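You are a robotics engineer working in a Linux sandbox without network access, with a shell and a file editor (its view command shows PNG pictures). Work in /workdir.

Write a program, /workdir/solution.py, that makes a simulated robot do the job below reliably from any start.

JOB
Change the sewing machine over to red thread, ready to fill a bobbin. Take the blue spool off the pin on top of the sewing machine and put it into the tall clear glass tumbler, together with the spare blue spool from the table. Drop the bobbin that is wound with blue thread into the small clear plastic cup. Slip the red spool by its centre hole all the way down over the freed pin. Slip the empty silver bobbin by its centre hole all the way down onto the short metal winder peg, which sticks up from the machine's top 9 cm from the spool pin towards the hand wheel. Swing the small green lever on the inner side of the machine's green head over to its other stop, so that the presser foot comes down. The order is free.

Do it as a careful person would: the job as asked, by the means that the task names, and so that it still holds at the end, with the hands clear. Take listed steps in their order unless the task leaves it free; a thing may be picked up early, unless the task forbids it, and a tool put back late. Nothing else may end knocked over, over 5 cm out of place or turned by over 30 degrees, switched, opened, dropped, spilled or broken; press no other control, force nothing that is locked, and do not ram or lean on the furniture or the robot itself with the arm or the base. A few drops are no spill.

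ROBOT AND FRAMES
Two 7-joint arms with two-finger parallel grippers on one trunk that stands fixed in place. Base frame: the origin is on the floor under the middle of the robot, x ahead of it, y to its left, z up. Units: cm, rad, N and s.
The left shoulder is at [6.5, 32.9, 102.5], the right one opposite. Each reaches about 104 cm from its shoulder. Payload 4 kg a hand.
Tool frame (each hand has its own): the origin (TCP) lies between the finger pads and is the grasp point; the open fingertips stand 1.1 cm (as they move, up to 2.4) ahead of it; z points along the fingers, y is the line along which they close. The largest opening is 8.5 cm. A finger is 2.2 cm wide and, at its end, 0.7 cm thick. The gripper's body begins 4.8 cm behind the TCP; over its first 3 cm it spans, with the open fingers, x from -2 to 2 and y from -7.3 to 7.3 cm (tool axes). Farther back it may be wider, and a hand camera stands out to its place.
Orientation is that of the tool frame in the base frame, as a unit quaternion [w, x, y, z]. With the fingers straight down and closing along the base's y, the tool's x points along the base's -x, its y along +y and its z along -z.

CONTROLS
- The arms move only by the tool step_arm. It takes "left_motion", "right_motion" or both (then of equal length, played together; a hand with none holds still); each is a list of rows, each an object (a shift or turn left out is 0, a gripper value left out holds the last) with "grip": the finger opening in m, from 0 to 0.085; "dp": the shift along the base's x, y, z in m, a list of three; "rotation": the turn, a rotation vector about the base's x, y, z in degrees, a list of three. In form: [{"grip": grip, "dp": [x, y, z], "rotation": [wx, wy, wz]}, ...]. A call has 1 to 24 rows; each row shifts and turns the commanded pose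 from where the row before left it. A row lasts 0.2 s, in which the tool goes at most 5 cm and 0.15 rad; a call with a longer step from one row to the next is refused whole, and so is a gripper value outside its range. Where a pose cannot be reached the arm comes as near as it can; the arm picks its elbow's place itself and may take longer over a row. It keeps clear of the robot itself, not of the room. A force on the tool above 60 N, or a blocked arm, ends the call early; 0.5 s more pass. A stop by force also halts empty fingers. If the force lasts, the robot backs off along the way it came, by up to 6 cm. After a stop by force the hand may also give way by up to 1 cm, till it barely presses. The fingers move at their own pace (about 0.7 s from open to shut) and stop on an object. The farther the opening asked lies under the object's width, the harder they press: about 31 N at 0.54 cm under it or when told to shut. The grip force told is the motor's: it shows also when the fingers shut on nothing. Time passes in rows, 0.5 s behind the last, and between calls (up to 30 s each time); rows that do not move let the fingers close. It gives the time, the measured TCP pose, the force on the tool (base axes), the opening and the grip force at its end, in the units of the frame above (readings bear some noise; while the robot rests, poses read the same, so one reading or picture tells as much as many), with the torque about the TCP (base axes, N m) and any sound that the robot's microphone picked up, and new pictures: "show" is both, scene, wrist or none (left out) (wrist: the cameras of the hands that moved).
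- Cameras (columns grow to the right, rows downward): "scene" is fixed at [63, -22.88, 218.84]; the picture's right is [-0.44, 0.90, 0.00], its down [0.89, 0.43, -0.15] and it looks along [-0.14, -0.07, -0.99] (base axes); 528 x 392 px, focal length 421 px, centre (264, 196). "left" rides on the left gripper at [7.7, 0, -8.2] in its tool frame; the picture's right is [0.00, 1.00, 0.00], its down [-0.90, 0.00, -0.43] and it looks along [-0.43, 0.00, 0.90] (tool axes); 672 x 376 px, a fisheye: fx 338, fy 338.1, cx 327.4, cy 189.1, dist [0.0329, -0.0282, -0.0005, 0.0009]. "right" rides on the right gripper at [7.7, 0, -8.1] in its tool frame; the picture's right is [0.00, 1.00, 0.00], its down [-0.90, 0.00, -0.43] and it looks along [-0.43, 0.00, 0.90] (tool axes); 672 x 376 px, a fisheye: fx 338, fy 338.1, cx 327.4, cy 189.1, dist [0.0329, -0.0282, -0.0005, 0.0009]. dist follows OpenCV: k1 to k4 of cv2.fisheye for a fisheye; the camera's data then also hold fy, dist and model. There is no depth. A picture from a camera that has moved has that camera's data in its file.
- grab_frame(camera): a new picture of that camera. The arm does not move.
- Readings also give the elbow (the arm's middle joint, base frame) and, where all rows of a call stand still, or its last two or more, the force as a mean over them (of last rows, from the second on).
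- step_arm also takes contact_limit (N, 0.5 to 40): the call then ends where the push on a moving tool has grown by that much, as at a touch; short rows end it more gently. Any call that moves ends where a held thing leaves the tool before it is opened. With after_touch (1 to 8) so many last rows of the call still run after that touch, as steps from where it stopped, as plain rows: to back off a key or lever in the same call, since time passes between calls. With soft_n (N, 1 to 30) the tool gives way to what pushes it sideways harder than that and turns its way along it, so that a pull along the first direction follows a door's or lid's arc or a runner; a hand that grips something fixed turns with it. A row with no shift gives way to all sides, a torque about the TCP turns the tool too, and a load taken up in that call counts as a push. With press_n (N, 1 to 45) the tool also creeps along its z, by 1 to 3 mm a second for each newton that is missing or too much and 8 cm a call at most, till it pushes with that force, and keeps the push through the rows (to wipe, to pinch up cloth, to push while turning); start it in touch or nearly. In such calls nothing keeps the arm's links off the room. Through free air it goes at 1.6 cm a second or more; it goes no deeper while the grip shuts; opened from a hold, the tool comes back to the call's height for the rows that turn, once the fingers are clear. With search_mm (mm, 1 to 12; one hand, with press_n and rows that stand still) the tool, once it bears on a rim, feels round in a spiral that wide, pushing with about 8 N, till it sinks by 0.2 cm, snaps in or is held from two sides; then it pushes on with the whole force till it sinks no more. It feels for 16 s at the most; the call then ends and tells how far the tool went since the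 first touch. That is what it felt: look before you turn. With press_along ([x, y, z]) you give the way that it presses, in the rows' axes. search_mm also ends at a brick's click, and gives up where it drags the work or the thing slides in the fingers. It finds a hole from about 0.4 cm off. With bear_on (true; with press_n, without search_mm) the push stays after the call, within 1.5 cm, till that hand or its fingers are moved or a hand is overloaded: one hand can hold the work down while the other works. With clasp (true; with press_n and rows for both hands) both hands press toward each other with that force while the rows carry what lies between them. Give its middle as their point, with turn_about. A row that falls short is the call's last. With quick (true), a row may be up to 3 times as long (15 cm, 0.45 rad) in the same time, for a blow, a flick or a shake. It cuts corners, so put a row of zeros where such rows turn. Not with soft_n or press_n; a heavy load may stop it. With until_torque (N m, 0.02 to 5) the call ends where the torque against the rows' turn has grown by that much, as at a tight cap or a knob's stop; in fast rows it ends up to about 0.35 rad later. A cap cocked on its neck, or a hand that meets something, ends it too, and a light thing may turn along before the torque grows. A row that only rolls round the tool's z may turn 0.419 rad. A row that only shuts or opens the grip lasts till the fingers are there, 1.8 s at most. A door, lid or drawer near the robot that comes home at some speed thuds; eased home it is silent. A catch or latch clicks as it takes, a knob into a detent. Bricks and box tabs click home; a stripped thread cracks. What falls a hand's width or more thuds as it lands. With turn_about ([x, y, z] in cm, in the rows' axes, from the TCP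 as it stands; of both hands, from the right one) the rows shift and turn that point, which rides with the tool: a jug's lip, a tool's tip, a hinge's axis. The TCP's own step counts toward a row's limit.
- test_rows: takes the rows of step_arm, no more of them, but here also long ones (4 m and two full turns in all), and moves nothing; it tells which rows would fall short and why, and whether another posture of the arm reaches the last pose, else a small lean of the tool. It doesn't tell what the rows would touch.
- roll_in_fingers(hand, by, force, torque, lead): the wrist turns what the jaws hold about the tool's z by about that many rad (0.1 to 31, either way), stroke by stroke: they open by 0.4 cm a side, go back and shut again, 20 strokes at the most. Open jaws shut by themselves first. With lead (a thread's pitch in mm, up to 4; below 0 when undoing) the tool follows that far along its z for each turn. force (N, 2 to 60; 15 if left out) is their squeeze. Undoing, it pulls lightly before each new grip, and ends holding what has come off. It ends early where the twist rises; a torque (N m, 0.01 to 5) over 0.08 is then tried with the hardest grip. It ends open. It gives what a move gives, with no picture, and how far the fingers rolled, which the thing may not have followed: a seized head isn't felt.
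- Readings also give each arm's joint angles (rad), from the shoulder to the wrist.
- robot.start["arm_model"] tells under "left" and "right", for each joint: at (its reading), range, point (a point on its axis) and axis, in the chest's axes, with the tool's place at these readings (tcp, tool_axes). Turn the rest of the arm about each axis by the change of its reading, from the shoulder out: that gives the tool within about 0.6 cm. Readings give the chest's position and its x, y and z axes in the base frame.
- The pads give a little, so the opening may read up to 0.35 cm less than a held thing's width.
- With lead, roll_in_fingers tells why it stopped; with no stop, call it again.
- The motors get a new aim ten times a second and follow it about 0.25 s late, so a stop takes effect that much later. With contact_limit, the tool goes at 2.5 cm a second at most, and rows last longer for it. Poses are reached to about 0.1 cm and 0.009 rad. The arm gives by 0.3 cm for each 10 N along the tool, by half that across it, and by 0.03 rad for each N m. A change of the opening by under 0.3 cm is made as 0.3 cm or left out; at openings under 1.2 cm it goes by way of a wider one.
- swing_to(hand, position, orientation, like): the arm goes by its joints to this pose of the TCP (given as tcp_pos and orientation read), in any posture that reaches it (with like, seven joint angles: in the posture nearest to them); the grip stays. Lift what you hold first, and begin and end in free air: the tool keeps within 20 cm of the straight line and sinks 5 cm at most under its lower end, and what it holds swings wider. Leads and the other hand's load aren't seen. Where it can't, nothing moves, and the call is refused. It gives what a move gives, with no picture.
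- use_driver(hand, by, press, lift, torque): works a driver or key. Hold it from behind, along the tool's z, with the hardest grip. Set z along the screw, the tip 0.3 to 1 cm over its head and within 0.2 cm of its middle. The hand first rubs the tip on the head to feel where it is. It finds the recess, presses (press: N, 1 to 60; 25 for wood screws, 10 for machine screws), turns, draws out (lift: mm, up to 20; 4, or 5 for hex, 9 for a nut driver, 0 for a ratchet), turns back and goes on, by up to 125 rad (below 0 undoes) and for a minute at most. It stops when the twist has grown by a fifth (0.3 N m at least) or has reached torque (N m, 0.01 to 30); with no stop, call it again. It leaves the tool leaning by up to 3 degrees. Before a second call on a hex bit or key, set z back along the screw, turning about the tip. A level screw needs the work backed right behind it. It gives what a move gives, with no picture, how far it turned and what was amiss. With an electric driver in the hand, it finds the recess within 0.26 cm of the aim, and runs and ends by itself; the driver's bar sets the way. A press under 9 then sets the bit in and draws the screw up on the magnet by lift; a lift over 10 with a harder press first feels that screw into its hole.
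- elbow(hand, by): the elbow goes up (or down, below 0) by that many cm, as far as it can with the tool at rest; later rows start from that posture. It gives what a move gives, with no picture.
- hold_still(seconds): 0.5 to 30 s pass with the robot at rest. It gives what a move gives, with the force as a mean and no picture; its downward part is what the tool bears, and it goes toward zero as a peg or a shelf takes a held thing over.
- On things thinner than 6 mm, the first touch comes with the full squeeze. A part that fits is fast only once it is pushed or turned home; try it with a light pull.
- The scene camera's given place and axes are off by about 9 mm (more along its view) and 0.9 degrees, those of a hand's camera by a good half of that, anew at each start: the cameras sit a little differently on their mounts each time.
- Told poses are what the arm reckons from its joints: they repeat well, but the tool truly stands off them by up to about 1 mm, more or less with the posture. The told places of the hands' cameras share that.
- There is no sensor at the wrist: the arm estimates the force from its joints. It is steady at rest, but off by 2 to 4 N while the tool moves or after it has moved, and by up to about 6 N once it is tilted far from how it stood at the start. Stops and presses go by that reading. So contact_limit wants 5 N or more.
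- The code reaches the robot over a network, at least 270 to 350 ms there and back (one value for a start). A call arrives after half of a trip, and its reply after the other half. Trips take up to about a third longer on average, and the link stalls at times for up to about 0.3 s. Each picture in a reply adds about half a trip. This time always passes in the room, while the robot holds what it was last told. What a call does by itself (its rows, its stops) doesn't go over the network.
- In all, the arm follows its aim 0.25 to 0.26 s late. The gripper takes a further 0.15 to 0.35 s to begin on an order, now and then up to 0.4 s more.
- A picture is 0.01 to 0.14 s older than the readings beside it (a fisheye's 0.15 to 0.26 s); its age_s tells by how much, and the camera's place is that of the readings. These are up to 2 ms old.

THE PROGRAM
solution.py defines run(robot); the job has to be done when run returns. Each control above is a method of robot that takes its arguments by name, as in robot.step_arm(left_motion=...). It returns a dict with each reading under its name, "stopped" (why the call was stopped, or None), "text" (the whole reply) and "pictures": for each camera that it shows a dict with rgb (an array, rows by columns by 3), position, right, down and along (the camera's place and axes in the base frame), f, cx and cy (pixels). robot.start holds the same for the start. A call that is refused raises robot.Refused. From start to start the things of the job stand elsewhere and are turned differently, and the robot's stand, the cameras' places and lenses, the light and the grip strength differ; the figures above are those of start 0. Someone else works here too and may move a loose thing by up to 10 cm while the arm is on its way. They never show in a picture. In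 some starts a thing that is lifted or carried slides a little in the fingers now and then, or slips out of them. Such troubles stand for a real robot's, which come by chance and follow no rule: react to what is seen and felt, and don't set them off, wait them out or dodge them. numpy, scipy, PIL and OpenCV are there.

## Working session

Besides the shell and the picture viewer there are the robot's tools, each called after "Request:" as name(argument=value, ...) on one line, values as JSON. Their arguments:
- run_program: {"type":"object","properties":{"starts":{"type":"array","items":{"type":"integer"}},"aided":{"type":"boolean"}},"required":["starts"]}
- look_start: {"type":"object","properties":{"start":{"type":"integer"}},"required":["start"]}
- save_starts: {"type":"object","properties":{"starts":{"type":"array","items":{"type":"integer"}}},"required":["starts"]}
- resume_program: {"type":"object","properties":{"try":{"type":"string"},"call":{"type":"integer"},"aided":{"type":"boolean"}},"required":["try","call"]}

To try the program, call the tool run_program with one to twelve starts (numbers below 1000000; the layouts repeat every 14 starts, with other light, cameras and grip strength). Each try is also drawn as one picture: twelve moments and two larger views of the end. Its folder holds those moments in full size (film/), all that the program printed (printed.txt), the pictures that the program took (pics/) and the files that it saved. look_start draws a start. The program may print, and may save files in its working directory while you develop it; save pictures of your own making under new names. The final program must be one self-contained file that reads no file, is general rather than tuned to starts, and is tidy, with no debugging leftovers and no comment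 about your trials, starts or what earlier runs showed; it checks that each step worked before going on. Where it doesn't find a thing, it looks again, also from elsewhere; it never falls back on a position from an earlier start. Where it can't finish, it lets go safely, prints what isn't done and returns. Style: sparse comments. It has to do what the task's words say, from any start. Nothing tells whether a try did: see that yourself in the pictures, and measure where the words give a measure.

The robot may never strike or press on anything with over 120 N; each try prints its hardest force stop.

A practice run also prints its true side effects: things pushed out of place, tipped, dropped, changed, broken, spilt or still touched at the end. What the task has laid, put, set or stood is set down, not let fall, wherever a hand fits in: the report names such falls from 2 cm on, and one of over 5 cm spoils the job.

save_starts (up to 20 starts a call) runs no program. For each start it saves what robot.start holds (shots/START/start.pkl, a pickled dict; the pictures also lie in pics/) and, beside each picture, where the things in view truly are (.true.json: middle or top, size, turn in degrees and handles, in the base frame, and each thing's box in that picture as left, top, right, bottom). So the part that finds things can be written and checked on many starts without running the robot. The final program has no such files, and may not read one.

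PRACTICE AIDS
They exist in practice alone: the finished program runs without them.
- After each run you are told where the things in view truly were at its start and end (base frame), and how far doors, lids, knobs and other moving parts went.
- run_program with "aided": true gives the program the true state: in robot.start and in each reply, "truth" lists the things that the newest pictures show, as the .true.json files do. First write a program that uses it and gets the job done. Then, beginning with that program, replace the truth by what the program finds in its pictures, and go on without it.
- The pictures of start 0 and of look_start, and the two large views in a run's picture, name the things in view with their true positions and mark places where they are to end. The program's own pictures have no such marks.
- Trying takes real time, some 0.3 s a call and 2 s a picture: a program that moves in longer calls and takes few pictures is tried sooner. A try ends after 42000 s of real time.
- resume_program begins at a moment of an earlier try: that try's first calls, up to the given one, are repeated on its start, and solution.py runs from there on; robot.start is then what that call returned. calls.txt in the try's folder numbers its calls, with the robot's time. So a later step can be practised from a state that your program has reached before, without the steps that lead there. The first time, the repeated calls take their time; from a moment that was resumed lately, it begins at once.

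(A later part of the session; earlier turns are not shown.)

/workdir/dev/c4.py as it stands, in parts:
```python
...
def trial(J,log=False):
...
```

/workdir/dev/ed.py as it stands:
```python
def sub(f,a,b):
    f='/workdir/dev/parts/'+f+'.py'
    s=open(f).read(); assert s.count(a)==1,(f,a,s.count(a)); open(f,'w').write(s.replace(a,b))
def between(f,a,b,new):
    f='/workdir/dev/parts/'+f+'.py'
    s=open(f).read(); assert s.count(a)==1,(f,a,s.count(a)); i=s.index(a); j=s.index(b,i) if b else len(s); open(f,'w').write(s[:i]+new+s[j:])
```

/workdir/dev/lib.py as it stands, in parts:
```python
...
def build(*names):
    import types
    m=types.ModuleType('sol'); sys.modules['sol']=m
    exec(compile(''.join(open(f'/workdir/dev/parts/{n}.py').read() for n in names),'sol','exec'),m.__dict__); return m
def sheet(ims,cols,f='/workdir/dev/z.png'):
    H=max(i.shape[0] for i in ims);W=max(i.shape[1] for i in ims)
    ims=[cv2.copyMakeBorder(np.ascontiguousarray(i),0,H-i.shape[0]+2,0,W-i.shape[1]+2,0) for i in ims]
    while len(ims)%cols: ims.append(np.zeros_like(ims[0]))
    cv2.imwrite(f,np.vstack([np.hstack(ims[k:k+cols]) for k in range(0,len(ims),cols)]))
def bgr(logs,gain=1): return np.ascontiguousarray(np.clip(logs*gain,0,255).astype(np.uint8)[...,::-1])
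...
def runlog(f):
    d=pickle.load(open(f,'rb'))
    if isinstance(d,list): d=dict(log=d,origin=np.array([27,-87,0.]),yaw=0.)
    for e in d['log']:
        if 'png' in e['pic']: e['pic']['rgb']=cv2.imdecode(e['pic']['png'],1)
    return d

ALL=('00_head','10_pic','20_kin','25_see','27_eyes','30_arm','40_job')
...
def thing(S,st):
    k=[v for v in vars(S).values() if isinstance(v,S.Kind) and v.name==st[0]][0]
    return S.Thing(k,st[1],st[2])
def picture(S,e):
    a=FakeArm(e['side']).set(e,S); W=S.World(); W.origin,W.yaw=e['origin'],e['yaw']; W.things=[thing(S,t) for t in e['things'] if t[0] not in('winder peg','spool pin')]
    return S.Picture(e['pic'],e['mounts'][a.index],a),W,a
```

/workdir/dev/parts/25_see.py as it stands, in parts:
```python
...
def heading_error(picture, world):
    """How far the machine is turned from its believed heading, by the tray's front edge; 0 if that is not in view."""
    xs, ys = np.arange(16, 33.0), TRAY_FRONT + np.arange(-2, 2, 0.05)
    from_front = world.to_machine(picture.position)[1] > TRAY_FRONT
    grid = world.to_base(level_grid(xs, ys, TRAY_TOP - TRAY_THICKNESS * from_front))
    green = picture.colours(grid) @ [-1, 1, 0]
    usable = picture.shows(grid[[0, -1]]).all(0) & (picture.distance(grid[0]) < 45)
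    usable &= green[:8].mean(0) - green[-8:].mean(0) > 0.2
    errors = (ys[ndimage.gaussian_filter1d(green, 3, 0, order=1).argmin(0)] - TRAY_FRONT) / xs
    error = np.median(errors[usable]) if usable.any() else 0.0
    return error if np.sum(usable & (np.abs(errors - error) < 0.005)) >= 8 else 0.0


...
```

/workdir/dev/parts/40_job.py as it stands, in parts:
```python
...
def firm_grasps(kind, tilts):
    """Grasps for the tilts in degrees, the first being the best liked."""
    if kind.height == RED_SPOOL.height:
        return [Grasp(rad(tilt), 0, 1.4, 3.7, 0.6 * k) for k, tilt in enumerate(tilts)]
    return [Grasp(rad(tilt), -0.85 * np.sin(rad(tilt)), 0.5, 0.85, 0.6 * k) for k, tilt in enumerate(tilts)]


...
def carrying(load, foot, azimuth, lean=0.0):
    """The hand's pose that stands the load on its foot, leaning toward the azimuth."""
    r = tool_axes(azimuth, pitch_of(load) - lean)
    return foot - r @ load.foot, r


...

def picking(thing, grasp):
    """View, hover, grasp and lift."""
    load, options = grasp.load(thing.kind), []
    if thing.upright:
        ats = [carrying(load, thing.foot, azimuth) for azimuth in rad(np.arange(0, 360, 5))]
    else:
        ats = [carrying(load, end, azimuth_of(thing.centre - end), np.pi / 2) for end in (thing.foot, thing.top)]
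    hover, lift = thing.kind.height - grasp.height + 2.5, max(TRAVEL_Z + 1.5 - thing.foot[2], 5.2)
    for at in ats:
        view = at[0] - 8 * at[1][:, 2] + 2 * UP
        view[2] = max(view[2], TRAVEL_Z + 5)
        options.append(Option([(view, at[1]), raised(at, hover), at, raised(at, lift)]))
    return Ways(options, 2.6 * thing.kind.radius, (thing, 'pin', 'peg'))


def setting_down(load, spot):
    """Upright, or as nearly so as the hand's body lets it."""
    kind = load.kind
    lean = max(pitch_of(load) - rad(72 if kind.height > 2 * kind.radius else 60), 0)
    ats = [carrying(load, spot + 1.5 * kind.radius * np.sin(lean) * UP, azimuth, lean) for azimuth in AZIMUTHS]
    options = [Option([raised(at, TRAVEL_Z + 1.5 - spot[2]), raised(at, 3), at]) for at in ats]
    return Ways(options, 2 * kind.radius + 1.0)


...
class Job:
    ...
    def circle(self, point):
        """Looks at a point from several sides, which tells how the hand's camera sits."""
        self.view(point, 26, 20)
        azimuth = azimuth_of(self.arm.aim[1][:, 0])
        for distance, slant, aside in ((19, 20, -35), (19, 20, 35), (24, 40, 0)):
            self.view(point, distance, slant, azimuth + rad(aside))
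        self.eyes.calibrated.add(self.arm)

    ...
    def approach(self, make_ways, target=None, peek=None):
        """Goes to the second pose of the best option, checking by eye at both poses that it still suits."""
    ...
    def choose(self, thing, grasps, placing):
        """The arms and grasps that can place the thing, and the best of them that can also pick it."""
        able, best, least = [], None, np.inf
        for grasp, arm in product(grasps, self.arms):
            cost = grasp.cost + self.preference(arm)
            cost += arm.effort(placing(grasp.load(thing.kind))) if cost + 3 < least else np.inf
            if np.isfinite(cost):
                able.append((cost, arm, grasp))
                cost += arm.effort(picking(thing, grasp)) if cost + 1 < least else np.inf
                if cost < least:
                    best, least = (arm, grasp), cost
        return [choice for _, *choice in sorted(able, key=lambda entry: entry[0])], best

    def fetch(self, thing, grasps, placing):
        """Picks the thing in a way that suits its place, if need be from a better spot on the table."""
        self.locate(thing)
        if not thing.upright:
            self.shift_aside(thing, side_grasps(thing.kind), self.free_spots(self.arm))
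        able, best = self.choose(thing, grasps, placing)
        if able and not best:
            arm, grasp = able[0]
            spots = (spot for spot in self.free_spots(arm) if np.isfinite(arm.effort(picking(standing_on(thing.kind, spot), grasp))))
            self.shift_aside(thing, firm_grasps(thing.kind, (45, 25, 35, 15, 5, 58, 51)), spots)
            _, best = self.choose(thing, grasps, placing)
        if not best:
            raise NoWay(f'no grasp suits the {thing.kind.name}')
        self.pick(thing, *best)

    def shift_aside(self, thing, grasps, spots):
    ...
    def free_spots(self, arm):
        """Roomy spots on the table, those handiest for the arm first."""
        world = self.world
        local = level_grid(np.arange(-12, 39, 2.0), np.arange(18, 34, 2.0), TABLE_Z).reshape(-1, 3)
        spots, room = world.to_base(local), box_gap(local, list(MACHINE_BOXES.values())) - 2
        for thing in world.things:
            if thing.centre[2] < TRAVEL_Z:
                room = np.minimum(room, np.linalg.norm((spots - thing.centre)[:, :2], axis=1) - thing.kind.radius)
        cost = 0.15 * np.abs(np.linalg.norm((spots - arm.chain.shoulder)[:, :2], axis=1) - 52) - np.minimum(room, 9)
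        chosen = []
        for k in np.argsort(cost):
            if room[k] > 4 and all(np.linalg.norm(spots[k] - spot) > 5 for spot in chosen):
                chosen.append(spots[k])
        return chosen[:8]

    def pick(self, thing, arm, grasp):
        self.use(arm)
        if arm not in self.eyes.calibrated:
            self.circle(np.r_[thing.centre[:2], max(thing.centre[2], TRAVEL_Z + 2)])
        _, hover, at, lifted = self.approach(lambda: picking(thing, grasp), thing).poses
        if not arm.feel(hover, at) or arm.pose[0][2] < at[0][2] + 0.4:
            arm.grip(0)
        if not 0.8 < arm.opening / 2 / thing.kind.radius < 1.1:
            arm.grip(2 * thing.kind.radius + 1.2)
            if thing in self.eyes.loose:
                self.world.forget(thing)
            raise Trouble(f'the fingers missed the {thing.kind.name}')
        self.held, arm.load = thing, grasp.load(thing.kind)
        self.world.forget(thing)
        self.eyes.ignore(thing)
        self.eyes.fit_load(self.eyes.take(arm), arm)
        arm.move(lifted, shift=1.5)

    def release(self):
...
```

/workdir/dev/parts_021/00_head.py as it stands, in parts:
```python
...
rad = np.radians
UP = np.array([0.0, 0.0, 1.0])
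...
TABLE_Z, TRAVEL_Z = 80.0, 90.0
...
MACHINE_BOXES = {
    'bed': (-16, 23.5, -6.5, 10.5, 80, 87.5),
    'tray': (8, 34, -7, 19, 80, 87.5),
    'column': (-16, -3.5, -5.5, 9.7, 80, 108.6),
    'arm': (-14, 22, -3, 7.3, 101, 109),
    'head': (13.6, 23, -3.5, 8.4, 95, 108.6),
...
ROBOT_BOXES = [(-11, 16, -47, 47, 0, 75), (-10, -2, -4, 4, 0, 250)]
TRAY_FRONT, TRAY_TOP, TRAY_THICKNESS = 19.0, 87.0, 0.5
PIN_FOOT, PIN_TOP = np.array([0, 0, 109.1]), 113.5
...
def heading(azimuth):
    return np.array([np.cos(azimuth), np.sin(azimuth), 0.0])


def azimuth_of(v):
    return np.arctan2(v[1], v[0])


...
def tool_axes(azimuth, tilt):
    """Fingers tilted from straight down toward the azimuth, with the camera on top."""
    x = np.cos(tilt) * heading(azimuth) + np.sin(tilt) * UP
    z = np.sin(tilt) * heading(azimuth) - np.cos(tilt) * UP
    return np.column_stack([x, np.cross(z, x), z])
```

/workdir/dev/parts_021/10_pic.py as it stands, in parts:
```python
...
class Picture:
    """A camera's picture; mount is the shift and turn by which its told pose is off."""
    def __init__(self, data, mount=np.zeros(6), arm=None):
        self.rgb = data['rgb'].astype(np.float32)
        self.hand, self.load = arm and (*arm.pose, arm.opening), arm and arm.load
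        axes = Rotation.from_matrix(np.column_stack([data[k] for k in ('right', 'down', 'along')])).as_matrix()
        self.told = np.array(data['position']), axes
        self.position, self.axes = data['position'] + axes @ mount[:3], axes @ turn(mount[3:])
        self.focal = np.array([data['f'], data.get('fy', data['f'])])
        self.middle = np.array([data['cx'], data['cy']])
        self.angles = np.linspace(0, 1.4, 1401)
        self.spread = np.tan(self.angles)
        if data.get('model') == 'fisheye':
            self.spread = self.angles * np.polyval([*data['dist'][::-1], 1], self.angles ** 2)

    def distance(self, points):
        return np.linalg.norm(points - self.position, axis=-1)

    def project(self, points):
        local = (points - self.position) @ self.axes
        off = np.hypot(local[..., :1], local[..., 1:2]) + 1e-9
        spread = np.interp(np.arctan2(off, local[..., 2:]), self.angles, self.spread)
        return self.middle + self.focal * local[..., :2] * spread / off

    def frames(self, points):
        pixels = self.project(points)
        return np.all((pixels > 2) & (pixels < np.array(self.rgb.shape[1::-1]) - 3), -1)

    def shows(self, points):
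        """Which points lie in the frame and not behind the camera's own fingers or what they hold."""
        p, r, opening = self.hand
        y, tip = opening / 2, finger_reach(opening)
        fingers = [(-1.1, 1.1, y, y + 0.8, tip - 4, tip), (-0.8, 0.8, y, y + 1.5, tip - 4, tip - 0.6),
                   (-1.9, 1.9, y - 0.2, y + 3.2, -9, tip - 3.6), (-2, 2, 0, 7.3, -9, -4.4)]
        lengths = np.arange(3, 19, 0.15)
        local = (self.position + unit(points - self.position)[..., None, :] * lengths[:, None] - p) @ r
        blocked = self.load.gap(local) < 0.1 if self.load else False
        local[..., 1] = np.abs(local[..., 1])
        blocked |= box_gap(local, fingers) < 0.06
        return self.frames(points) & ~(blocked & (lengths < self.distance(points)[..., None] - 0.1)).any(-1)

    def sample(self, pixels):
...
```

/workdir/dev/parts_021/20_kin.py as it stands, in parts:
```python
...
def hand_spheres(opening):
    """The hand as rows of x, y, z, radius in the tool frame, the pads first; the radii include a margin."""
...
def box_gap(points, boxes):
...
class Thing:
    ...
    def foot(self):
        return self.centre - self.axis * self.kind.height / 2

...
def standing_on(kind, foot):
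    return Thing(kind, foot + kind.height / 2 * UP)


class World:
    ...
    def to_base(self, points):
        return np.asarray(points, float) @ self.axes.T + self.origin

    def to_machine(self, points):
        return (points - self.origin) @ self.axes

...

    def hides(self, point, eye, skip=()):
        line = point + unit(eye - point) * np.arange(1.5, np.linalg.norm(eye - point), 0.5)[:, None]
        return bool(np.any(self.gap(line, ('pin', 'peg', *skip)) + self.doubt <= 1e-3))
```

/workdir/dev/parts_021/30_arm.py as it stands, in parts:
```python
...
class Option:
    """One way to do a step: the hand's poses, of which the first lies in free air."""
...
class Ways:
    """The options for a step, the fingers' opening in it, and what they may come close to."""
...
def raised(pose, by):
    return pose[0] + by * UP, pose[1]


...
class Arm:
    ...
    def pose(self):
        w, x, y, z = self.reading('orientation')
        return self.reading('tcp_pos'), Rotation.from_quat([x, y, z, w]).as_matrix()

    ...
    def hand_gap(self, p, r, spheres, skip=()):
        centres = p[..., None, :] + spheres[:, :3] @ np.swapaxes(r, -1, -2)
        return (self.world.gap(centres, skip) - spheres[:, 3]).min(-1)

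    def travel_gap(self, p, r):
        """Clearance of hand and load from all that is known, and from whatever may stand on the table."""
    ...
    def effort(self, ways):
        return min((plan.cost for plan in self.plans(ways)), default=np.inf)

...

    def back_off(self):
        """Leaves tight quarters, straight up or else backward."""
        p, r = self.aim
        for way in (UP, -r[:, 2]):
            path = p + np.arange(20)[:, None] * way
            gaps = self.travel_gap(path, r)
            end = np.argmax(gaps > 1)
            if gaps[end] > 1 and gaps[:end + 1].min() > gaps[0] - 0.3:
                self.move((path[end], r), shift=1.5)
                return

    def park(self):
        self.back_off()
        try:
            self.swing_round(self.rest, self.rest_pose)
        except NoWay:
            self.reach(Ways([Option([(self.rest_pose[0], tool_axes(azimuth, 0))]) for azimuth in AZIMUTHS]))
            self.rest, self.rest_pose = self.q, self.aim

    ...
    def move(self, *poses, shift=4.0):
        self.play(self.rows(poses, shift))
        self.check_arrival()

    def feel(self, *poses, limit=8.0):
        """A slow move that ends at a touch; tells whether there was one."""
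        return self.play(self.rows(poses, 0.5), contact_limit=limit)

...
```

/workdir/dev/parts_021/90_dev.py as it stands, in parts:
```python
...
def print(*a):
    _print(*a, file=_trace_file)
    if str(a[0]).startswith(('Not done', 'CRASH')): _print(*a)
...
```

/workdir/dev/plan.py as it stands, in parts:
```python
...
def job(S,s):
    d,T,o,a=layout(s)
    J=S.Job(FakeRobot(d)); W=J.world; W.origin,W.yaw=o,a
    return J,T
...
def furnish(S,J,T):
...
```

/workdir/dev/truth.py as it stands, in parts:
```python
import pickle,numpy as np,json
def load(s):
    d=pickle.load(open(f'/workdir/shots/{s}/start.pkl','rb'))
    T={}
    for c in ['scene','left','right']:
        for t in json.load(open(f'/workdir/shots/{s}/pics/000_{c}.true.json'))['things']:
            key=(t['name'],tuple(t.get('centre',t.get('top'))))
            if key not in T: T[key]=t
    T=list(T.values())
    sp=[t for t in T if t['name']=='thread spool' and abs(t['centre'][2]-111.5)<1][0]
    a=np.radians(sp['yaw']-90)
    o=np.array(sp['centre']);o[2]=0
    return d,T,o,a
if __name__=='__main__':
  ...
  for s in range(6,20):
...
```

View /workdir/dev/z.png

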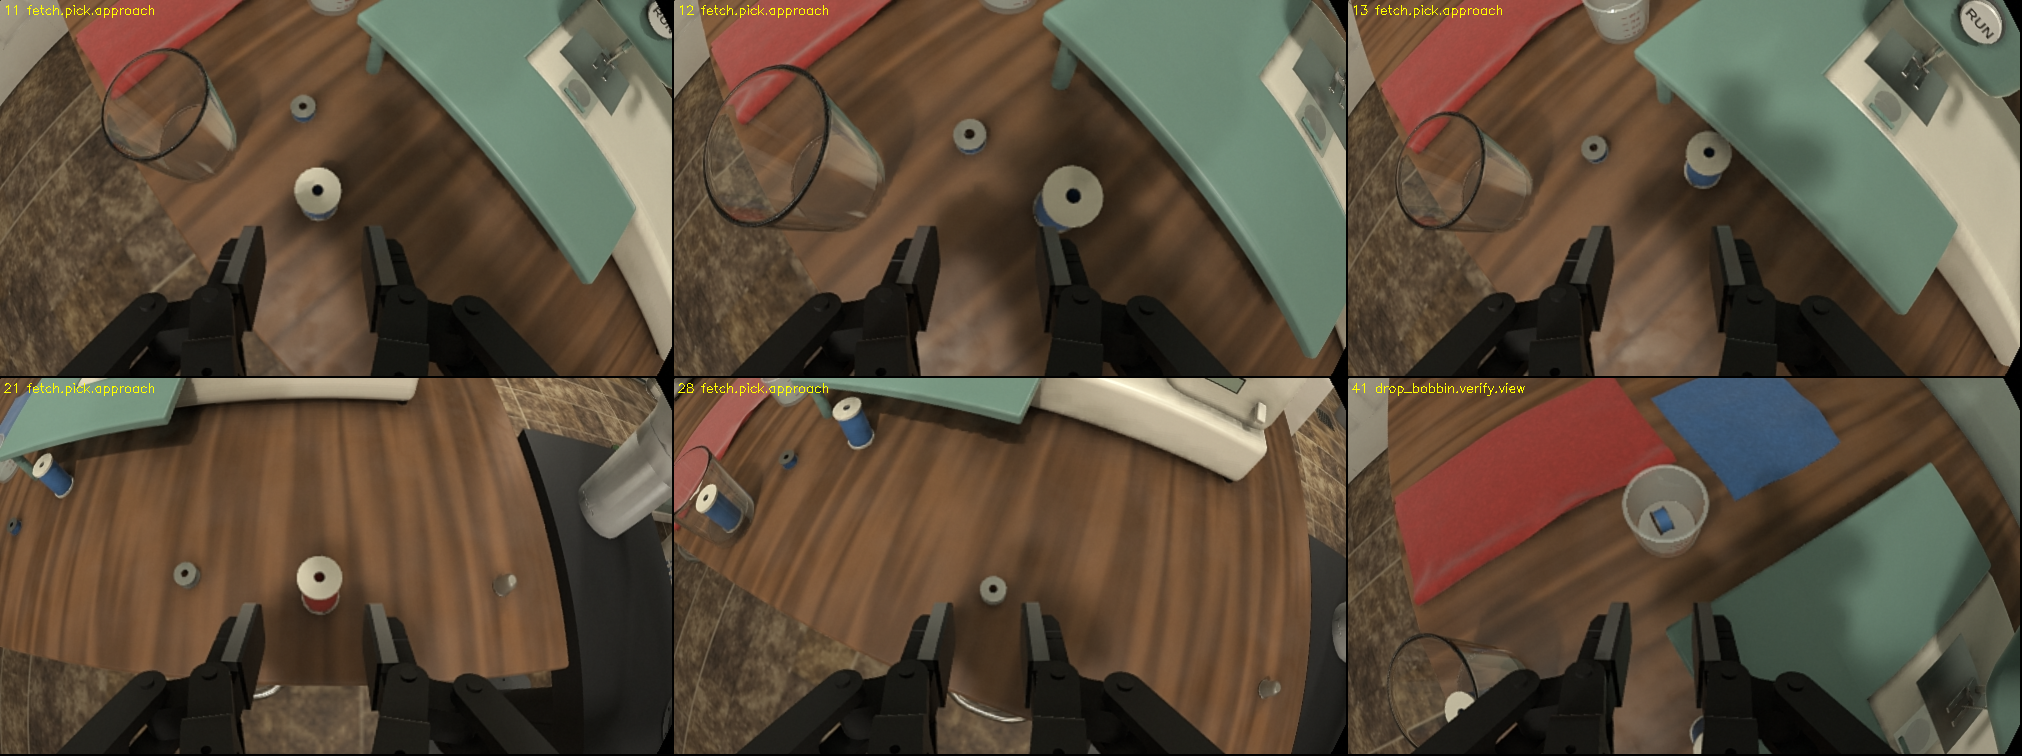

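```bash
cd /workdir/dev; cat c4.py; grep -h -B1 "MOVED" ../runs/01[6-8]_start*/trace.txt ../runs/021*/trace.txt | grep MOVED
```

```text
from plan import *
from functools import partial
S=build(*ALL)
def trial(J,log=False):
    W=J.world; out=[]
    def can(th,grasps,placing):
        able,best=J.choose(th,grasps,placing)
        if best: J.arm=best[0]; return f'{best[0].side[0]}{np.degrees(best[1].tilt):.0f}'
        if not able: return 'NOPLACE'
        for spot in J.free_spots(able[0][0]):
            if np.isfinite(able[0][0].effort(S.picking(S.standing_on(th.kind,spot),able[0][1]))):
                b=J.choose(th,S.firm_grasps(th.kind,(45,25,35,15,5,58,51)),partial(S.setting_down,spot=spot))[1]
                if b: return f'shift({b[0].side[0]}{np.degrees(b[1].tilt):.0f}>{able[0][0].side[0]})'
        return 'NOPICK'
    out.append(can(J.spare,S.tip_grasps(-0.65,S.FIRST_LEAN),lambda l:S.stowing(l,J.tumbler,None))); W.forget(J.spare)
    a=J.arm or J.arms[1]; taken=-1.5*S.unit((J.tumbler.centre-a.chain.shoulder)*[1,1,0])
    out.append(can(J.used,S.tip_grasps(0.65,0),lambda l:S.stowing(l,J.tumbler,taken))); W.forget(J.used)
    out.append(can(J.red,S.firm_grasps(S.RED_SPOOL,(45,30,15,56)),partial(S.threading,seat=J.pin,top=S.PIN_TOP))); W.place(J.red,S.standing_on(S.RED_SPOOL,J.pin.top))
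    out.append(can(J.empty,S.firm_grasps(S.EMPTY_BOBBIN,(45,30,15,56)),partial(S.threading,seat=J.peg,top=S.PEG_TOP))); W.forget(J.empty)
    out.append(can(J.wound,S.firm_grasps(S.BLUE_BOBBIN,(25,10,35,45,58,51)),partial(S.dropping,cup=J.cup)))
    out.append(''.join(a.side[0] for a in J.arms if np.isfinite(a.effort(S.lever_pushing(W)))) or 'NOLEVER')
    return out
if __name__=='__main__':
  for s in range(14):
    J,T=job(S,s); furnish(S,J,T); t=time.time()
    print(s,trial(J),f'{time.time()-t:.0f}s',flush=True)
   MOVED empty bobbin [-23.59 -22.51   0.  ]
   MOVED red spool [-6.17 -5.46  0.  ]
   MOVED tumbler [10.67 -2.08  0.  ]
   MOVED tumbler [-10.67   2.02   0.  ]
   MOVED blue spool [7.57 0.57 0.  ]
   MOVED blue spool [-2.97  4.19  0.  ]
   MOVED blue bobbin [-1.74  0.16  0.  ]
   MOVED blue bobbin [ 1.74 -0.15  0.  ]
   MOVED empty bobbin [-1.54  2.46  0.  ]
   MOVED red spool [-5.94 -0.9   0.  ]
   MOVED empty bobbin [24.76 23.82  0.  ]
   MOVED blue bobbin [-1.63 -1.18  0.  ]
   MOVED blue bobbin [1.63 1.05 0.  ]
   MOVED blue bobbin [-2.09 -2.2   0.  ]
```

```bash
cd /workdir/dev; cat plan.py; python3 - <<'EOF'
from plan import *
S=build(*ALL)
for s in range(14):
    J,T=job(S,s); furnish(S,J,T)
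    print(s,f'{np.degrees(J.world.yaw):.0f}',' '.join(f"{n}{J.world.to_machine(getattr(J,n).centre)[:2].round(0)}" for n in 'spare red wound empty tumbler cup'.split()))
EOF
```

```text
from lib import *
from truth import load
class FakeRobot:
    class Refused(Exception): pass
    def __init__(s,d): s.start=d
def layout(s):
    d,T,o,a=load(s)
    for s2 in (s%14,s%14+14,s%14+28):
        if s2<40:
            for t in load(s2)[1]:
                p=np.array(t.get('centre',t.get('top')))
                if not any(u['name']==t['name'] and np.linalg.norm(np.array(u.get('centre',u.get('top')))-p)<1 for u in T): T.append(t)
    return d,T,o,a
def job(S,s):
    d,T,o,a=layout(s)
    J=S.Job(FakeRobot(d)); W=J.world; W.origin,W.yaw=o,a
    return J,T
if __name__=='__main__':
    S=build(*ALL)
    for s in range(14):
        J,T=job(S,s)
        print(s,'robot',J.world.to_machine(np.zeros(3))[:2],round(np.degrees(J.world.yaw)),' | '.join(f"{t['name']} {t.get('colour','')} {J.world.to_machine(np.array(t['centre']))[:2]}" for t in T if t['name'] in('thread spool','bobbin','tumbler','dosing cup')))
    print([t for t in T if t['name'] in('thread spool','bobbin')])
def furnish(S,J,T):
    W=J.world
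    def mk(th,t): W.place(th,S.Thing(th.kind,np.array(t['centre'],float)))
    m=lambda t:W.to_machine(np.array(t['centre']))
    for t in T:
        if t['name']=='thread spool':
            p=m(t)
            if p[2]>100 and abs(p[1])<1: mk(J.used,t)
            elif p[1]>0: mk(J.spare if p[0]>15 else J.red,t)
        if t['name']=='bobbin': mk(J.wound if m(t)[0]>20 else J.empty,t)
        if t['name']=='tumbler': mk(J.tumbler,t)
        if t['name']=='dosing cup': mk(J.cup,t)
    J.pin=S.standing_on(S.FELT,W.to_base(S.PIN_FOOT)-S.FELT.height*S.UP)
    J.peg=S.standing_on(S.WINDER,W.to_base(S.PEG_FOOT)-S.WINDER.height*S.UP)
0 0 spare[26. 29.] red[-6. 33.] wound[33. 25.] empty[ 6. 31.] tumbler[37. 34.] cup[42. 15.]
1 45 spare[25. 28.] red[-1. 35.] wound[33. 22.] empty[ 5. 32.] tumbler[13. 35.] cup[35. 30.]
2 45 spare[28. 29.] red[-3. 35.] wound[30. 25.] empty[ 4. 36.] tumbler[17. 33.] cup[41. 29.]
3 0 spare[30. 31.] red[-7. 35.] wound[36. 21.] empty[ 9. 34.] tumbler[13. 27.] cup[38. 28.]
4 0 spare[25. 32.] red[-3. 34.] wound[37. 30.] empty[ 3. 28.] tumbler[17. 34.] cup[41. 14.]
5 45 spare[26. 27.] red[-1. 29.] wound[33. 24.] empty[ 8. 32.] tumbler[29. 34.] cup[40. 30.]
6 90 spare[31. 24.] red[-0. 28.] wound[38. 20.] empty[ 7. 28.] tumbler[14. 34.] cup[41. 14.]
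7 -225 spare[25. 28.] red[ 1. 30.] wound[35. 24.] empty[ 6. 35.] tumbler[15. 30.] cup[32. 35.]
8 0 spare[28. 29.] red[-2. 28.] wound[33. 24.] empty[ 7. 30.] tumbler[17. 33.] cup[40. 24.]
9 0 spare[25. 37.] red[ 1. 22.] wound[34. 24.] empty[ 4. 30.] tumbler[10. 32.] cup[36. 33.]
10 45 spare[29. 35.] red[-8. 33.] wound[36. 25.] empty[ 2. 26.] tumbler[12. 29.] cup[42. 15.]
11 45 spare[25. 25.] red[-2. 34.] wound[34. 22.] empty[ 7. 28.] tumbler[33. 35.] cup[43. 25.]
12 0 spare[28. 28.] red[-6. 30.] wound[32. 24.] empty[ 2. 23.] tumbler[14. 32.] cup[40. 18.]
13 45 spare[27. 30.] red[-5. 31.] wound[36. 22.] empty[ 4. 25.] tumbler[17. 33.] cup[36. 33.]
```

```bash
cd /workdir/dev; cat > e4.py <<'EOF'
from ed import *
sub('00_head',"""    'tray': (8, 34, -7, 19, 80, 87.5),
""","""    'tray': (8, 34, -7, 19, 86.4, 87.5),
    'front leg': (31.6, 33.4, 16.6, 18.4, 80, 87),
    'back leg': (31.6, 33.4, -6.4, -4.6, 80, 87),
""")
sub('20_kin',"""    def hides(self, point""","""    def off_tray(self, points):
        \"\"\"How far the points lie from the tray, seen from above.\"\"\"
        return box_gap(self.to_machine(points) * [1, 1, 0] + TRAY_TOP * UP, [MACHINE_BOXES['tray']])

    def hides(self, point""")
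EOF
cat > leg.py <<'EOF'
from lib import *
S=build(*ALL)
L=runlog('/workdir/runs/022_start28/log.pkl')['log']; ims=[]
for k in (7,9,11,12,13,28):
    P,W,a=picture(S,L[k]); im=cv2.resize(bgr(P.rgb),None,fx=2,fy=2)
    def line(a,b,c):
        for p in P.project(W.to_base(np.linspace(a,b,30))): cv2.circle(im,tuple((2*p+0.5).astype(int)),1,c,-1)
    for z in (86.4,87.5):
        line([8,19,z],[34,19,z],(0,0,255)); line([34,-7,z],[34,19,z],(0,0,255)); line([8,10,z],[8,19,z],(0,0,255))
    line([32.5,17.5,80],[32.5,17.5,86.4],(0,255,255))
    ims.append(cv2.resize(im,None,fx=0.75,fy=0.75,interpolation=cv2.INTER_AREA))
sheet(ims,2)
EOF
python3 leg.py
```

```text
(no output)
```

View /workdir/dev/z.png

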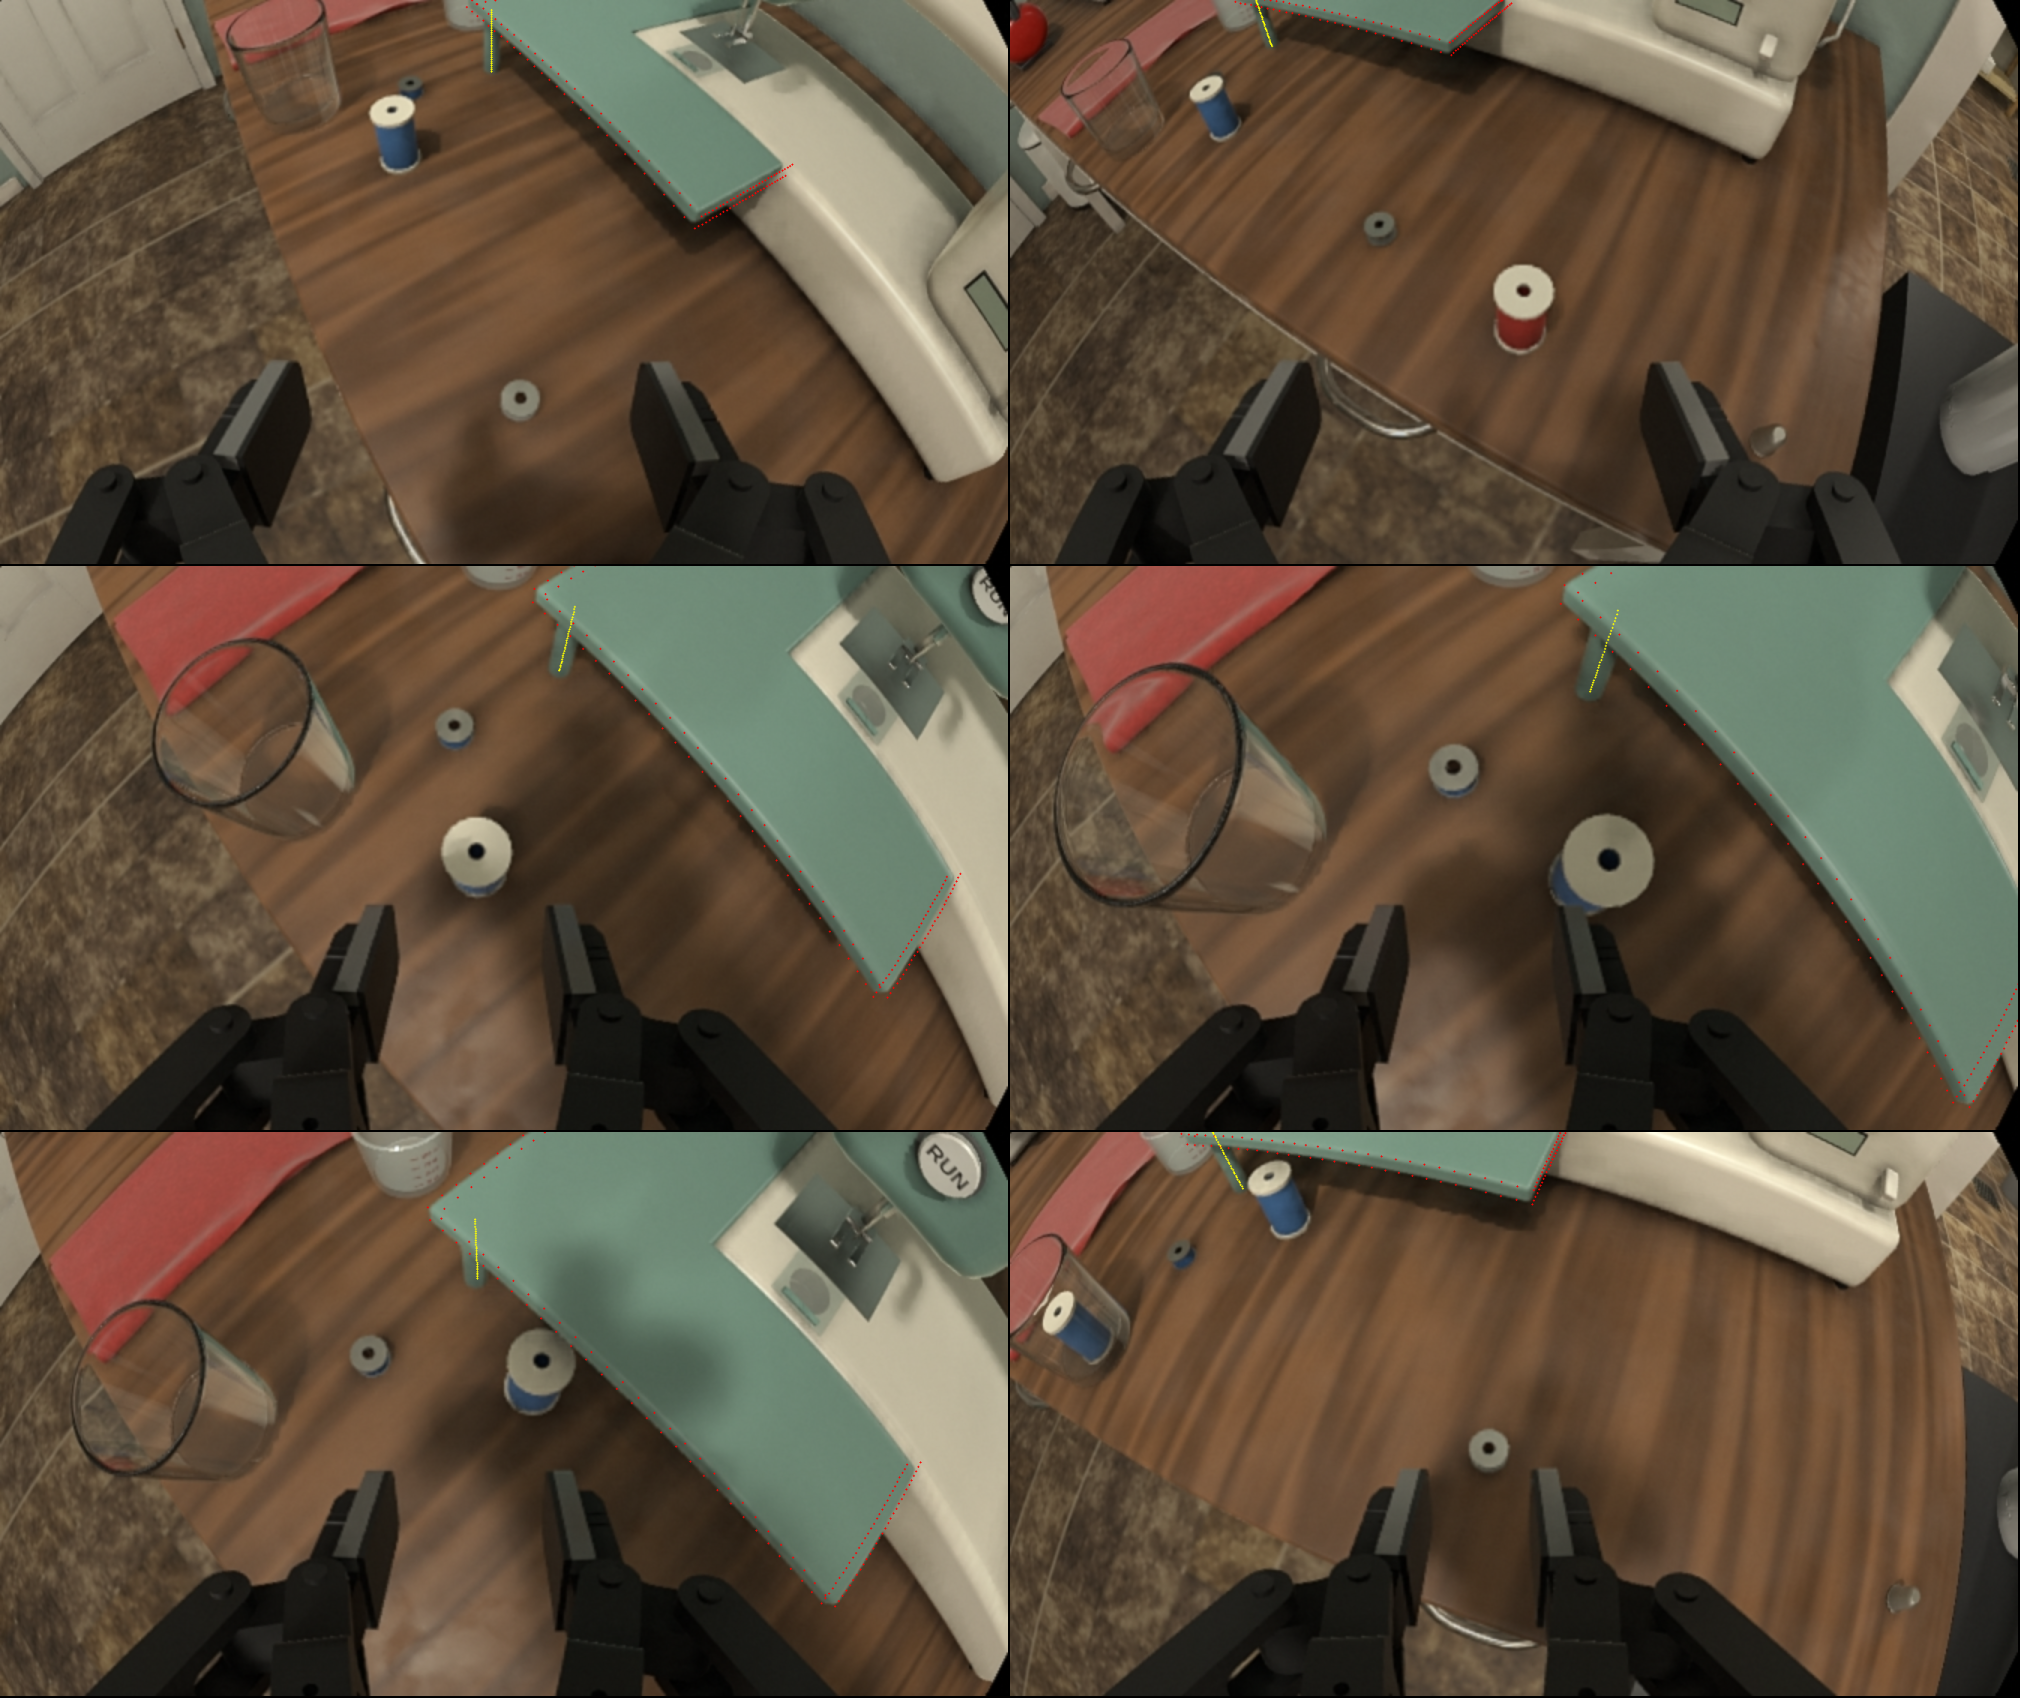

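```bash
cd /workdir/dev; cat > e5.py <<'EOF'
from ed import *
sub('00_head',"'front leg': (31.6, 33.4, 16.6, 18.4, 80, 87)","'front leg': (31.7, 33.3, 16.8, 18.4, 80, 87)")
sub('00_head',"'back leg': (31.6, 33.4, -6.4, -4.6, 80, 87)","'back leg': (31.7, 33.3, -6.4, -4.8, 80, 87)")
sub('00_head',"TRAY_FRONT, TRAY_TOP, TRAY_THICKNESS = 19.0, 87.0, 0.5","TRAY_FRONT, TRAY_EDGE, TRAY_UNDERSIDE = 19.0, 87.0, 86.5")
sub('25_see',"TRAY_TOP - TRAY_THICKNESS * from_front","TRAY_UNDERSIDE if from_front else TRAY_EDGE")
sub('20_kin',"+ TRAY_TOP * UP","+ TRAY_EDGE * UP")
sub('10_pic',"""        self.hand, self.load = arm and (*arm.pose, arm.opening), arm and arm.load
""","""        self.hand, self.load, self.world = arm and (*arm.pose, arm.opening), arm and arm.load, arm and arm.world
""")
sub('10_pic',"not behind the camera's own fingers or what they hold.","not behind the tray, the camera's own fingers or what they hold.")
sub('10_pic',"""        return self.frames(points) & ~(blocked & (lengths < self.distance(points)[..., None] - 0.1)).any(-1)
""","""        blocked = (blocked & (lengths < self.distance(points)[..., None] - 0.1)).any(-1)
        share = (TRAY_UNDERSIDE - points[..., 2]) / (self.position[2] - points[..., 2])
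        blocked |= (share > 0) & (share < 1) & (self.world.off_tray(points + share[..., None] * (self.position - points)) == 0)
        return self.frames(points) & ~blocked
""")
between('40_job','def picking(thing, grasp):','def setting_down','''def picking(world, thing, grasp):
    """View, hover, grasp and lift; by the tray, the hand may come and go level with the table."""
    load, options, radius = grasp.load(thing.kind), [], thing.kind.radius
    if thing.upright:
        ats = [carrying(load, thing.foot, azimuth) for azimuth in rad(np.arange(0, 360, 5))]
    else:
        ats = [carrying(load, end, azimuth_of(thing.centre - end), np.pi / 2) for end in (thing.foot, thing.top)]
    hover, lift = thing.kind.height - grasp.height + 2, max(TRAVEL_Z + 1 - thing.foot[2], 4.7)
    for at in ats:
        pulls = np.arange(0, 10, 0.25)[:, None] * np.cross(at[1][:, 1], UP)
        room = world.off_tray(thing.centre + pulls) - radius + 10 * (thing.centre[2] > TRAY_EDGE)
        for k in {np.argmax(room > least) for least in (0.3, 2.5) if room.max() > least}:
            out = at[0] + pulls[k] + 0.5 * UP, at[1]
            view = out[0] - 8 * at[1][:, 2] + 1.5 * UP
            view[2] = max(view[2], TRAVEL_Z + 5)
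            options.append(Option([(view, at[1]), raised(out, hover), out, at, raised(out, lift)], 0.2 * np.linalg.norm(pulls[k])))
    return Ways(options, 2.6 * radius, (thing, 'pin', 'peg'))


''')
sub('40_job',"arm.effort(picking(thing, grasp))","arm.effort(picking(self.world, thing, grasp))")
sub('40_job',"""            spots = (spot for spot in self.free_spots(arm) if np.isfinite(arm.effort(picking(standing_on(thing.kind, spot), grasp))))
            self.shift_aside(thing, firm_grasps(thing.kind, (45, 25, 35, 15, 5, 58, 51)), spots)
""","""            spots = (spot for spot in self.free_spots(arm)
                     if np.isfinite(arm.effort(picking(self.world, standing_on(thing.kind, spot), grasp))))
            self.shift_aside(thing, firm_grasps(thing.kind, (45, 25, 35, 15, 5, 58, 51, 66)), spots)
""")
sub('40_job',"""        _, hover, at, lifted = self.approach(lambda: picking(thing, grasp), thing).poses
        if not arm.feel(hover, at) or arm.pose[0][2] < at[0][2] + 0.4:
""","""        _, hover, out, at, lifted = self.approach(lambda: picking(self.world, thing, grasp), thing).poses
        if not arm.feel(hover, out, at) or np.linalg.norm(arm.pose[0] - at[0]) < 0.45:
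""")
sub('40_job',"        arm.move(lifted, shift=1.5)\n","        arm.move(out, lifted, shift=1.5)\n")
sub('40_job',"box_gap(local, list(MACHINE_BOXES.values())) - 2","box_gap(local + 7 * UP, list(MACHINE_BOXES.values())) - 2")
between('30_arm','    def back_off(self):','    def park(self):','''    def back_off(self):
        """Leaves tight quarters, straight up or else backward."""
        p, r = self.aim
        for way in (UP, -r[:, 2]):
            path = p + np.arange(0, 25, 0.5)[:, None] * way
            free, gaps = self.travel_gap(path, r) > 1, self.hand_gap(path, r, hand_spheres(self.opening))
            end = np.argmax(free)
            if free[end] and gaps[:end + 1].min() > min(gaps[0], 0) - 0.3:
                self.move((path[end], r), shift=1.5)
                return

''')
EOF
python3 e5.py; python3 - <<'EOF'
import re
s=open('/workdir/dev/lib.py').read()
s=s.replace("    return S.Picture(e['pic']","    a.world=W\n    return S.Picture(e['pic']"); open('/workdir/dev/lib.py','w').write(s)
s=open('/workdir/dev/c4.py').read()
s=s.replace("S.picking(S.standing_on","S.picking(W,S.standing_on").replace("(45,25,35,15,5,58,51)","(45,25,35,15,5,58,51,66)").replace("(25,10,35,45,58,51)","(25,10,35,45,50,54,58)"); open('/workdir/dev/c4.py','w').write(s)
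EOF
python3 -c "
from lib import *
S=build(*ALL); r=S.tool_axes(0,0.7); print(np.cross(r[:,1],S.UP))"; python3 c4.py
```

```text
[-1.  0.  0.]
0 ['r36', 'r35', 'r45', 'r45', 'r45', 'lr'] 2s
1 ['r20', 'r35', 'r45', 'r45', 'r50', 'lr'] 4s
2 ['r10', 'r28', 'r45', 'r30', 'r25', 'lr'] 3s
3 ['r10', 'r21', 'r45', 'r45', 'r10', 'r'] 3s
4 ['r10', 'r21', 'r45', 'r45', 'r35', 'lr'] 3sTraceback (most recent call last):
  File "/workdir/dev/e5.py", line 2, in <module>
    sub('00_head',"'front leg': (31.6, 33.4, 16.6, 18.4, 80, 87)","'front leg': (31.7, 33.3, 16.8, 18.4, 80, 87)")
    ~~~^^^^^^^^^^^^^^^^^^^^^^^^^^^^^^^^^^^^^^^^^^^^^^^^^^^^^^^^^^^^^^^^^^^^^^^^^^^^^^^^^^^^^^^^^^^^^^^^^^^^^^^^^^^
  File "/workdir/dev/ed.py", line 3, in sub
    s=open(f).read(); assert s.count(a)==1,(f,a,s.count(a)); open(f,'w').write(s.replace(a,b))
                             ^^^^^^^^^^^^^
AssertionError: ('/workdir/dev/parts/00_head.py', "'front leg': (31.6, 33.4, 16.6, 18.4, 80, 87)", 0)
Traceback (most recent call last):
  File "/workdir/dev/c4.py", line 26, in <module>
    print(s,trial(J),f'{time.time()-t:.0f}s',flush=True)
            ~~~~~^^^
  File "/workdir/dev/c4.py", line 20, in trial
    out.append(can(J.wound,S.firm_grasps(S.BLUE_BOBBIN,(25,10,35,45,50,54,58)),partial(S.dropping,cup=J.cup)))
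               ~~~^^^^^^^^^^^^^^^^^^^^^^^^^^^^^^^^^^^^^^^^^^^^^^^^^^^^^^^^^^^^^^^^^^^^^^^^^^^^^^^^^^^^^^^^^^^
  File "/workdir/dev/c4.py", line 11, in can
    if np.isfinite(able[0][0].effort(S.picking(W,S.standing_on(th.kind,spot),able[0][1]))):
                                     ~~~~~~~~~^^^^^^^^^^^^^^^^^^^^^^^^^^^^^^^^^^^^^^^^^^
TypeError: picking() takes 2 positional arguments but 3 were given
```

```bash
cd /workdir/dev; python3 e4.py && python3 e5.py && cat > c5.py <<'EOF'
# feasibility after random moves
from c4 import *
rng=np.random.default_rng(int(sys.argv[1])); N=int(sys.argv[2]); bad=0
names='spare red wound empty tumbler cup'.split()
for n in range(N):
    s=n%14
    J,T=job(S,s); furnish(S,J,T); W=J.world
    name=rng.choice(sys.argv[3].split(',') if len(sys.argv)>3 else names); th=getattr(J,name)
    for _ in range(100):
        c=th.centre+rng.uniform(4,10)*S.heading(rng.uniform(0,6.3)); m=W.to_machine(c)
        path=np.linspace(th.centre,c,12); r=th.kind.radius
        boxes=[b for b in S.MACHINE_BOXES.values() if b[4]<80+th.kind.height]
        ok=m[1]<40-r and all(np.linalg.norm((path-o.centre)[:,:2],axis=1).min()>r+o.kind.radius+0.3 for o in W.things if o is not th and o.centre[2]<90)
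        ok=ok and min(S.box_gap(W.to_machine(path)*[1,1,0]+[0,0,87],[b]).min() for b in boxes)>r+0.2
        if ok and (len(sys.argv)<5 or W.off_tray(c)<r+2): break
    else: continue
    th.centre=c
    out=trial(J); fail=any(o.startswith('NO') for o in out); bad+=fail
    if fail or len(sys.argv)>4: print(s,name,m[:2],out,flush=True)
print('bad',bad,'of',N)
EOF
(python3 c5.py 1 42 spare,wound,empty near > /tmp/a.txt &  python3 c5.py 2 70 > /tmp/b.txt; wait); cat /tmp/a.txt /tmp/b.txt
```

```text
0 wound [36.25 19.37] ['r36', 'r35', 'r45', 'r45', 'NOPICK', 'lr']
1 wound [30.18 18.95] ['r20', 'r35', 'r45', 'r45', 'r54', 'lr']
3 wound [31.39 20.54] ['r10', 'r21', 'r45', 'r45', 'r25', 'r']
4 empty [ 5.14 19.02] ['r10', 'r21', 'r45', 'r45', 'r35', 'lr']
5 spare [29.9  20.83] ['r20', 'r28', 'r45', 'r45', 'shift(r15>r)', 'lr']
6 spare [29.51 18.22] ['NOPICK', 'l44', 'l45', 'l45', 'l25', 'lr']
7 wound [32.57 19.96] ['l10', 'l21', 'l45', 'l45', 'l25', 'l']
8 empty [ 7.08 20.75] ['r10', 'r21', 'r45', 'r45', 'r25', 'r']
10 wound [35.05 21.17] ['l20', 'r35', 'r45', 'r45', 'l50', 'lr']
11 empty [ 8.9  18.48] ['l20', 'l44', 'l45', 'l45', 'l25', 'lr']
12 spare [26.17 20.07] ['r29', 'r21', 'r45', 'r45', 'r25', 'lr']
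13 empty [ 6.24 18.25] ['l29', 'r44', 'r45', 'r45', 'l45', 'lr']
0 wound [25.03 19.88] ['r36', 'r35', 'r45', 'r45', 'r45', 'lr']
1 spare [23.58 20.4 ] ['l36', 'r35', 'r45', 'r45', 'r50', 'lr']
2 spare [24.17 20.27] ['r20', 'r28', 'r45', 'r30', 'r25', 'lr']
3 spare [32.83 22.53] ['r10', 'r21', 'r45', 'r45', 'r10', 'r']
4 wound [32.58 21.64] ['r10', 'r21', 'r45', 'r45', 'r35', 'lr']
5 spare [23.59 17.42] ['NOPICK', 'r28', 'r45', 'r45', 'shift(r15>r)', 'lr']
6 wound [36.35 16.09] ['l20', 'l44', 'l45', 'l45', 'NOPICK', 'lr']
7 spare [24.56 22.47] ['l10', 'l21', 'l45', 'l45', 'l25', 'l']
8 wound [34.72 19.22] ['r10', 'r21', 'r45', 'r30', 'r25', 'r']
9 empty [ 7.89 21.18] ['r20', 'r21', 'r45', 'r15', 'r45', 'lr']
10 empty [ 6.96 17.78] ['l20', 'r35', 'r45', 'r45', 'l50', 'lr']
11 empty [ 9.32 21.15] ['l20', 'l44', 'l45', 'l45', 'l25', 'lr']
12 empty [ 6.7  19.07] ['r20', 'r21', 'r45', 'r45', 'r25', 'lr']
13 empty [11.64 21.11] ['l29', 'r44', 'r45', 'r45', 'l45', 'lr']
0 wound [26.5  19.06] ['r36', 'r35', 'r45', 'r45', 'r35', 'lr']
1 spare [23.   22.23] ['r20', 'r35', 'r45', 'r45', 'r50', 'lr']
2 spare [23.79 21.63] ['r20', 'r28', 'r45', 'r30', 'r25', 'lr']
3 spare [28.9  22.08] ['r20', 'r21', 'r45', 'r45', 'r10', 'r']
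4 empty [ 5.55 20.69] ['r10', 'r21', 'r45', 'r45', 'r35', 'lr']
5 wound [25.2  20.91] ['r20', 'r28', 'r45', 'r45', 'r25', 'lr']
6 empty [ 6.83 19.64] ['l20', 'l44', 'l45', 'l45', 'l25', 'lr']
11 empty [ 6.06 18.48] ['l20', 'l44', 'l45', 'l45', 'l25', 'lr']
12 empty [ 5.09 19.04] ['r20', 'r21', 'r45', 'r45', 'r25', 'lr']
13 spare [26.44 21.98] ['l36', 'r44', 'r45', 'r45', 'l45', 'lr']
bad 4 of 42
5 wound [41.06 23.29] ['r20', 'r28', 'r45', 'r45', 'NOPICK', 'lr']
6 wound [34.7  16.25] ['l20', 'l44', 'l45', 'l45', 'NOPICK', 'lr']
1 wound [36.77 16.92] ['r20', 'r35', 'r45', 'r45', 'NOPICK', 'lr']
1 wound [41.98 18.09] ['r20', 'r35', 'r45', 'r45', 'NOPICK', 'lr']
9 wound [36.11 17.3 ] ['r20', 'r21', 'r45', 'r30', 'NOPICK', 'lr']
11 wound [42.37 17.71] ['l20', 'l44', 'l45', 'l45', 'NOPICK', 'lr']
3 wound [34.37 15.05] ['r10', 'r21', 'r45', 'r45', 'NOPICK', 'r']
9 wound [40.12 20.8 ] ['r20', 'r21', 'r45', 'r30', 'NOPICK', 'lr']
11 cup [36.13 26.31] ['l20', 'l44', 'l45', 'l45', 'NOPICK', 'lr']
bad 9 of 70
```

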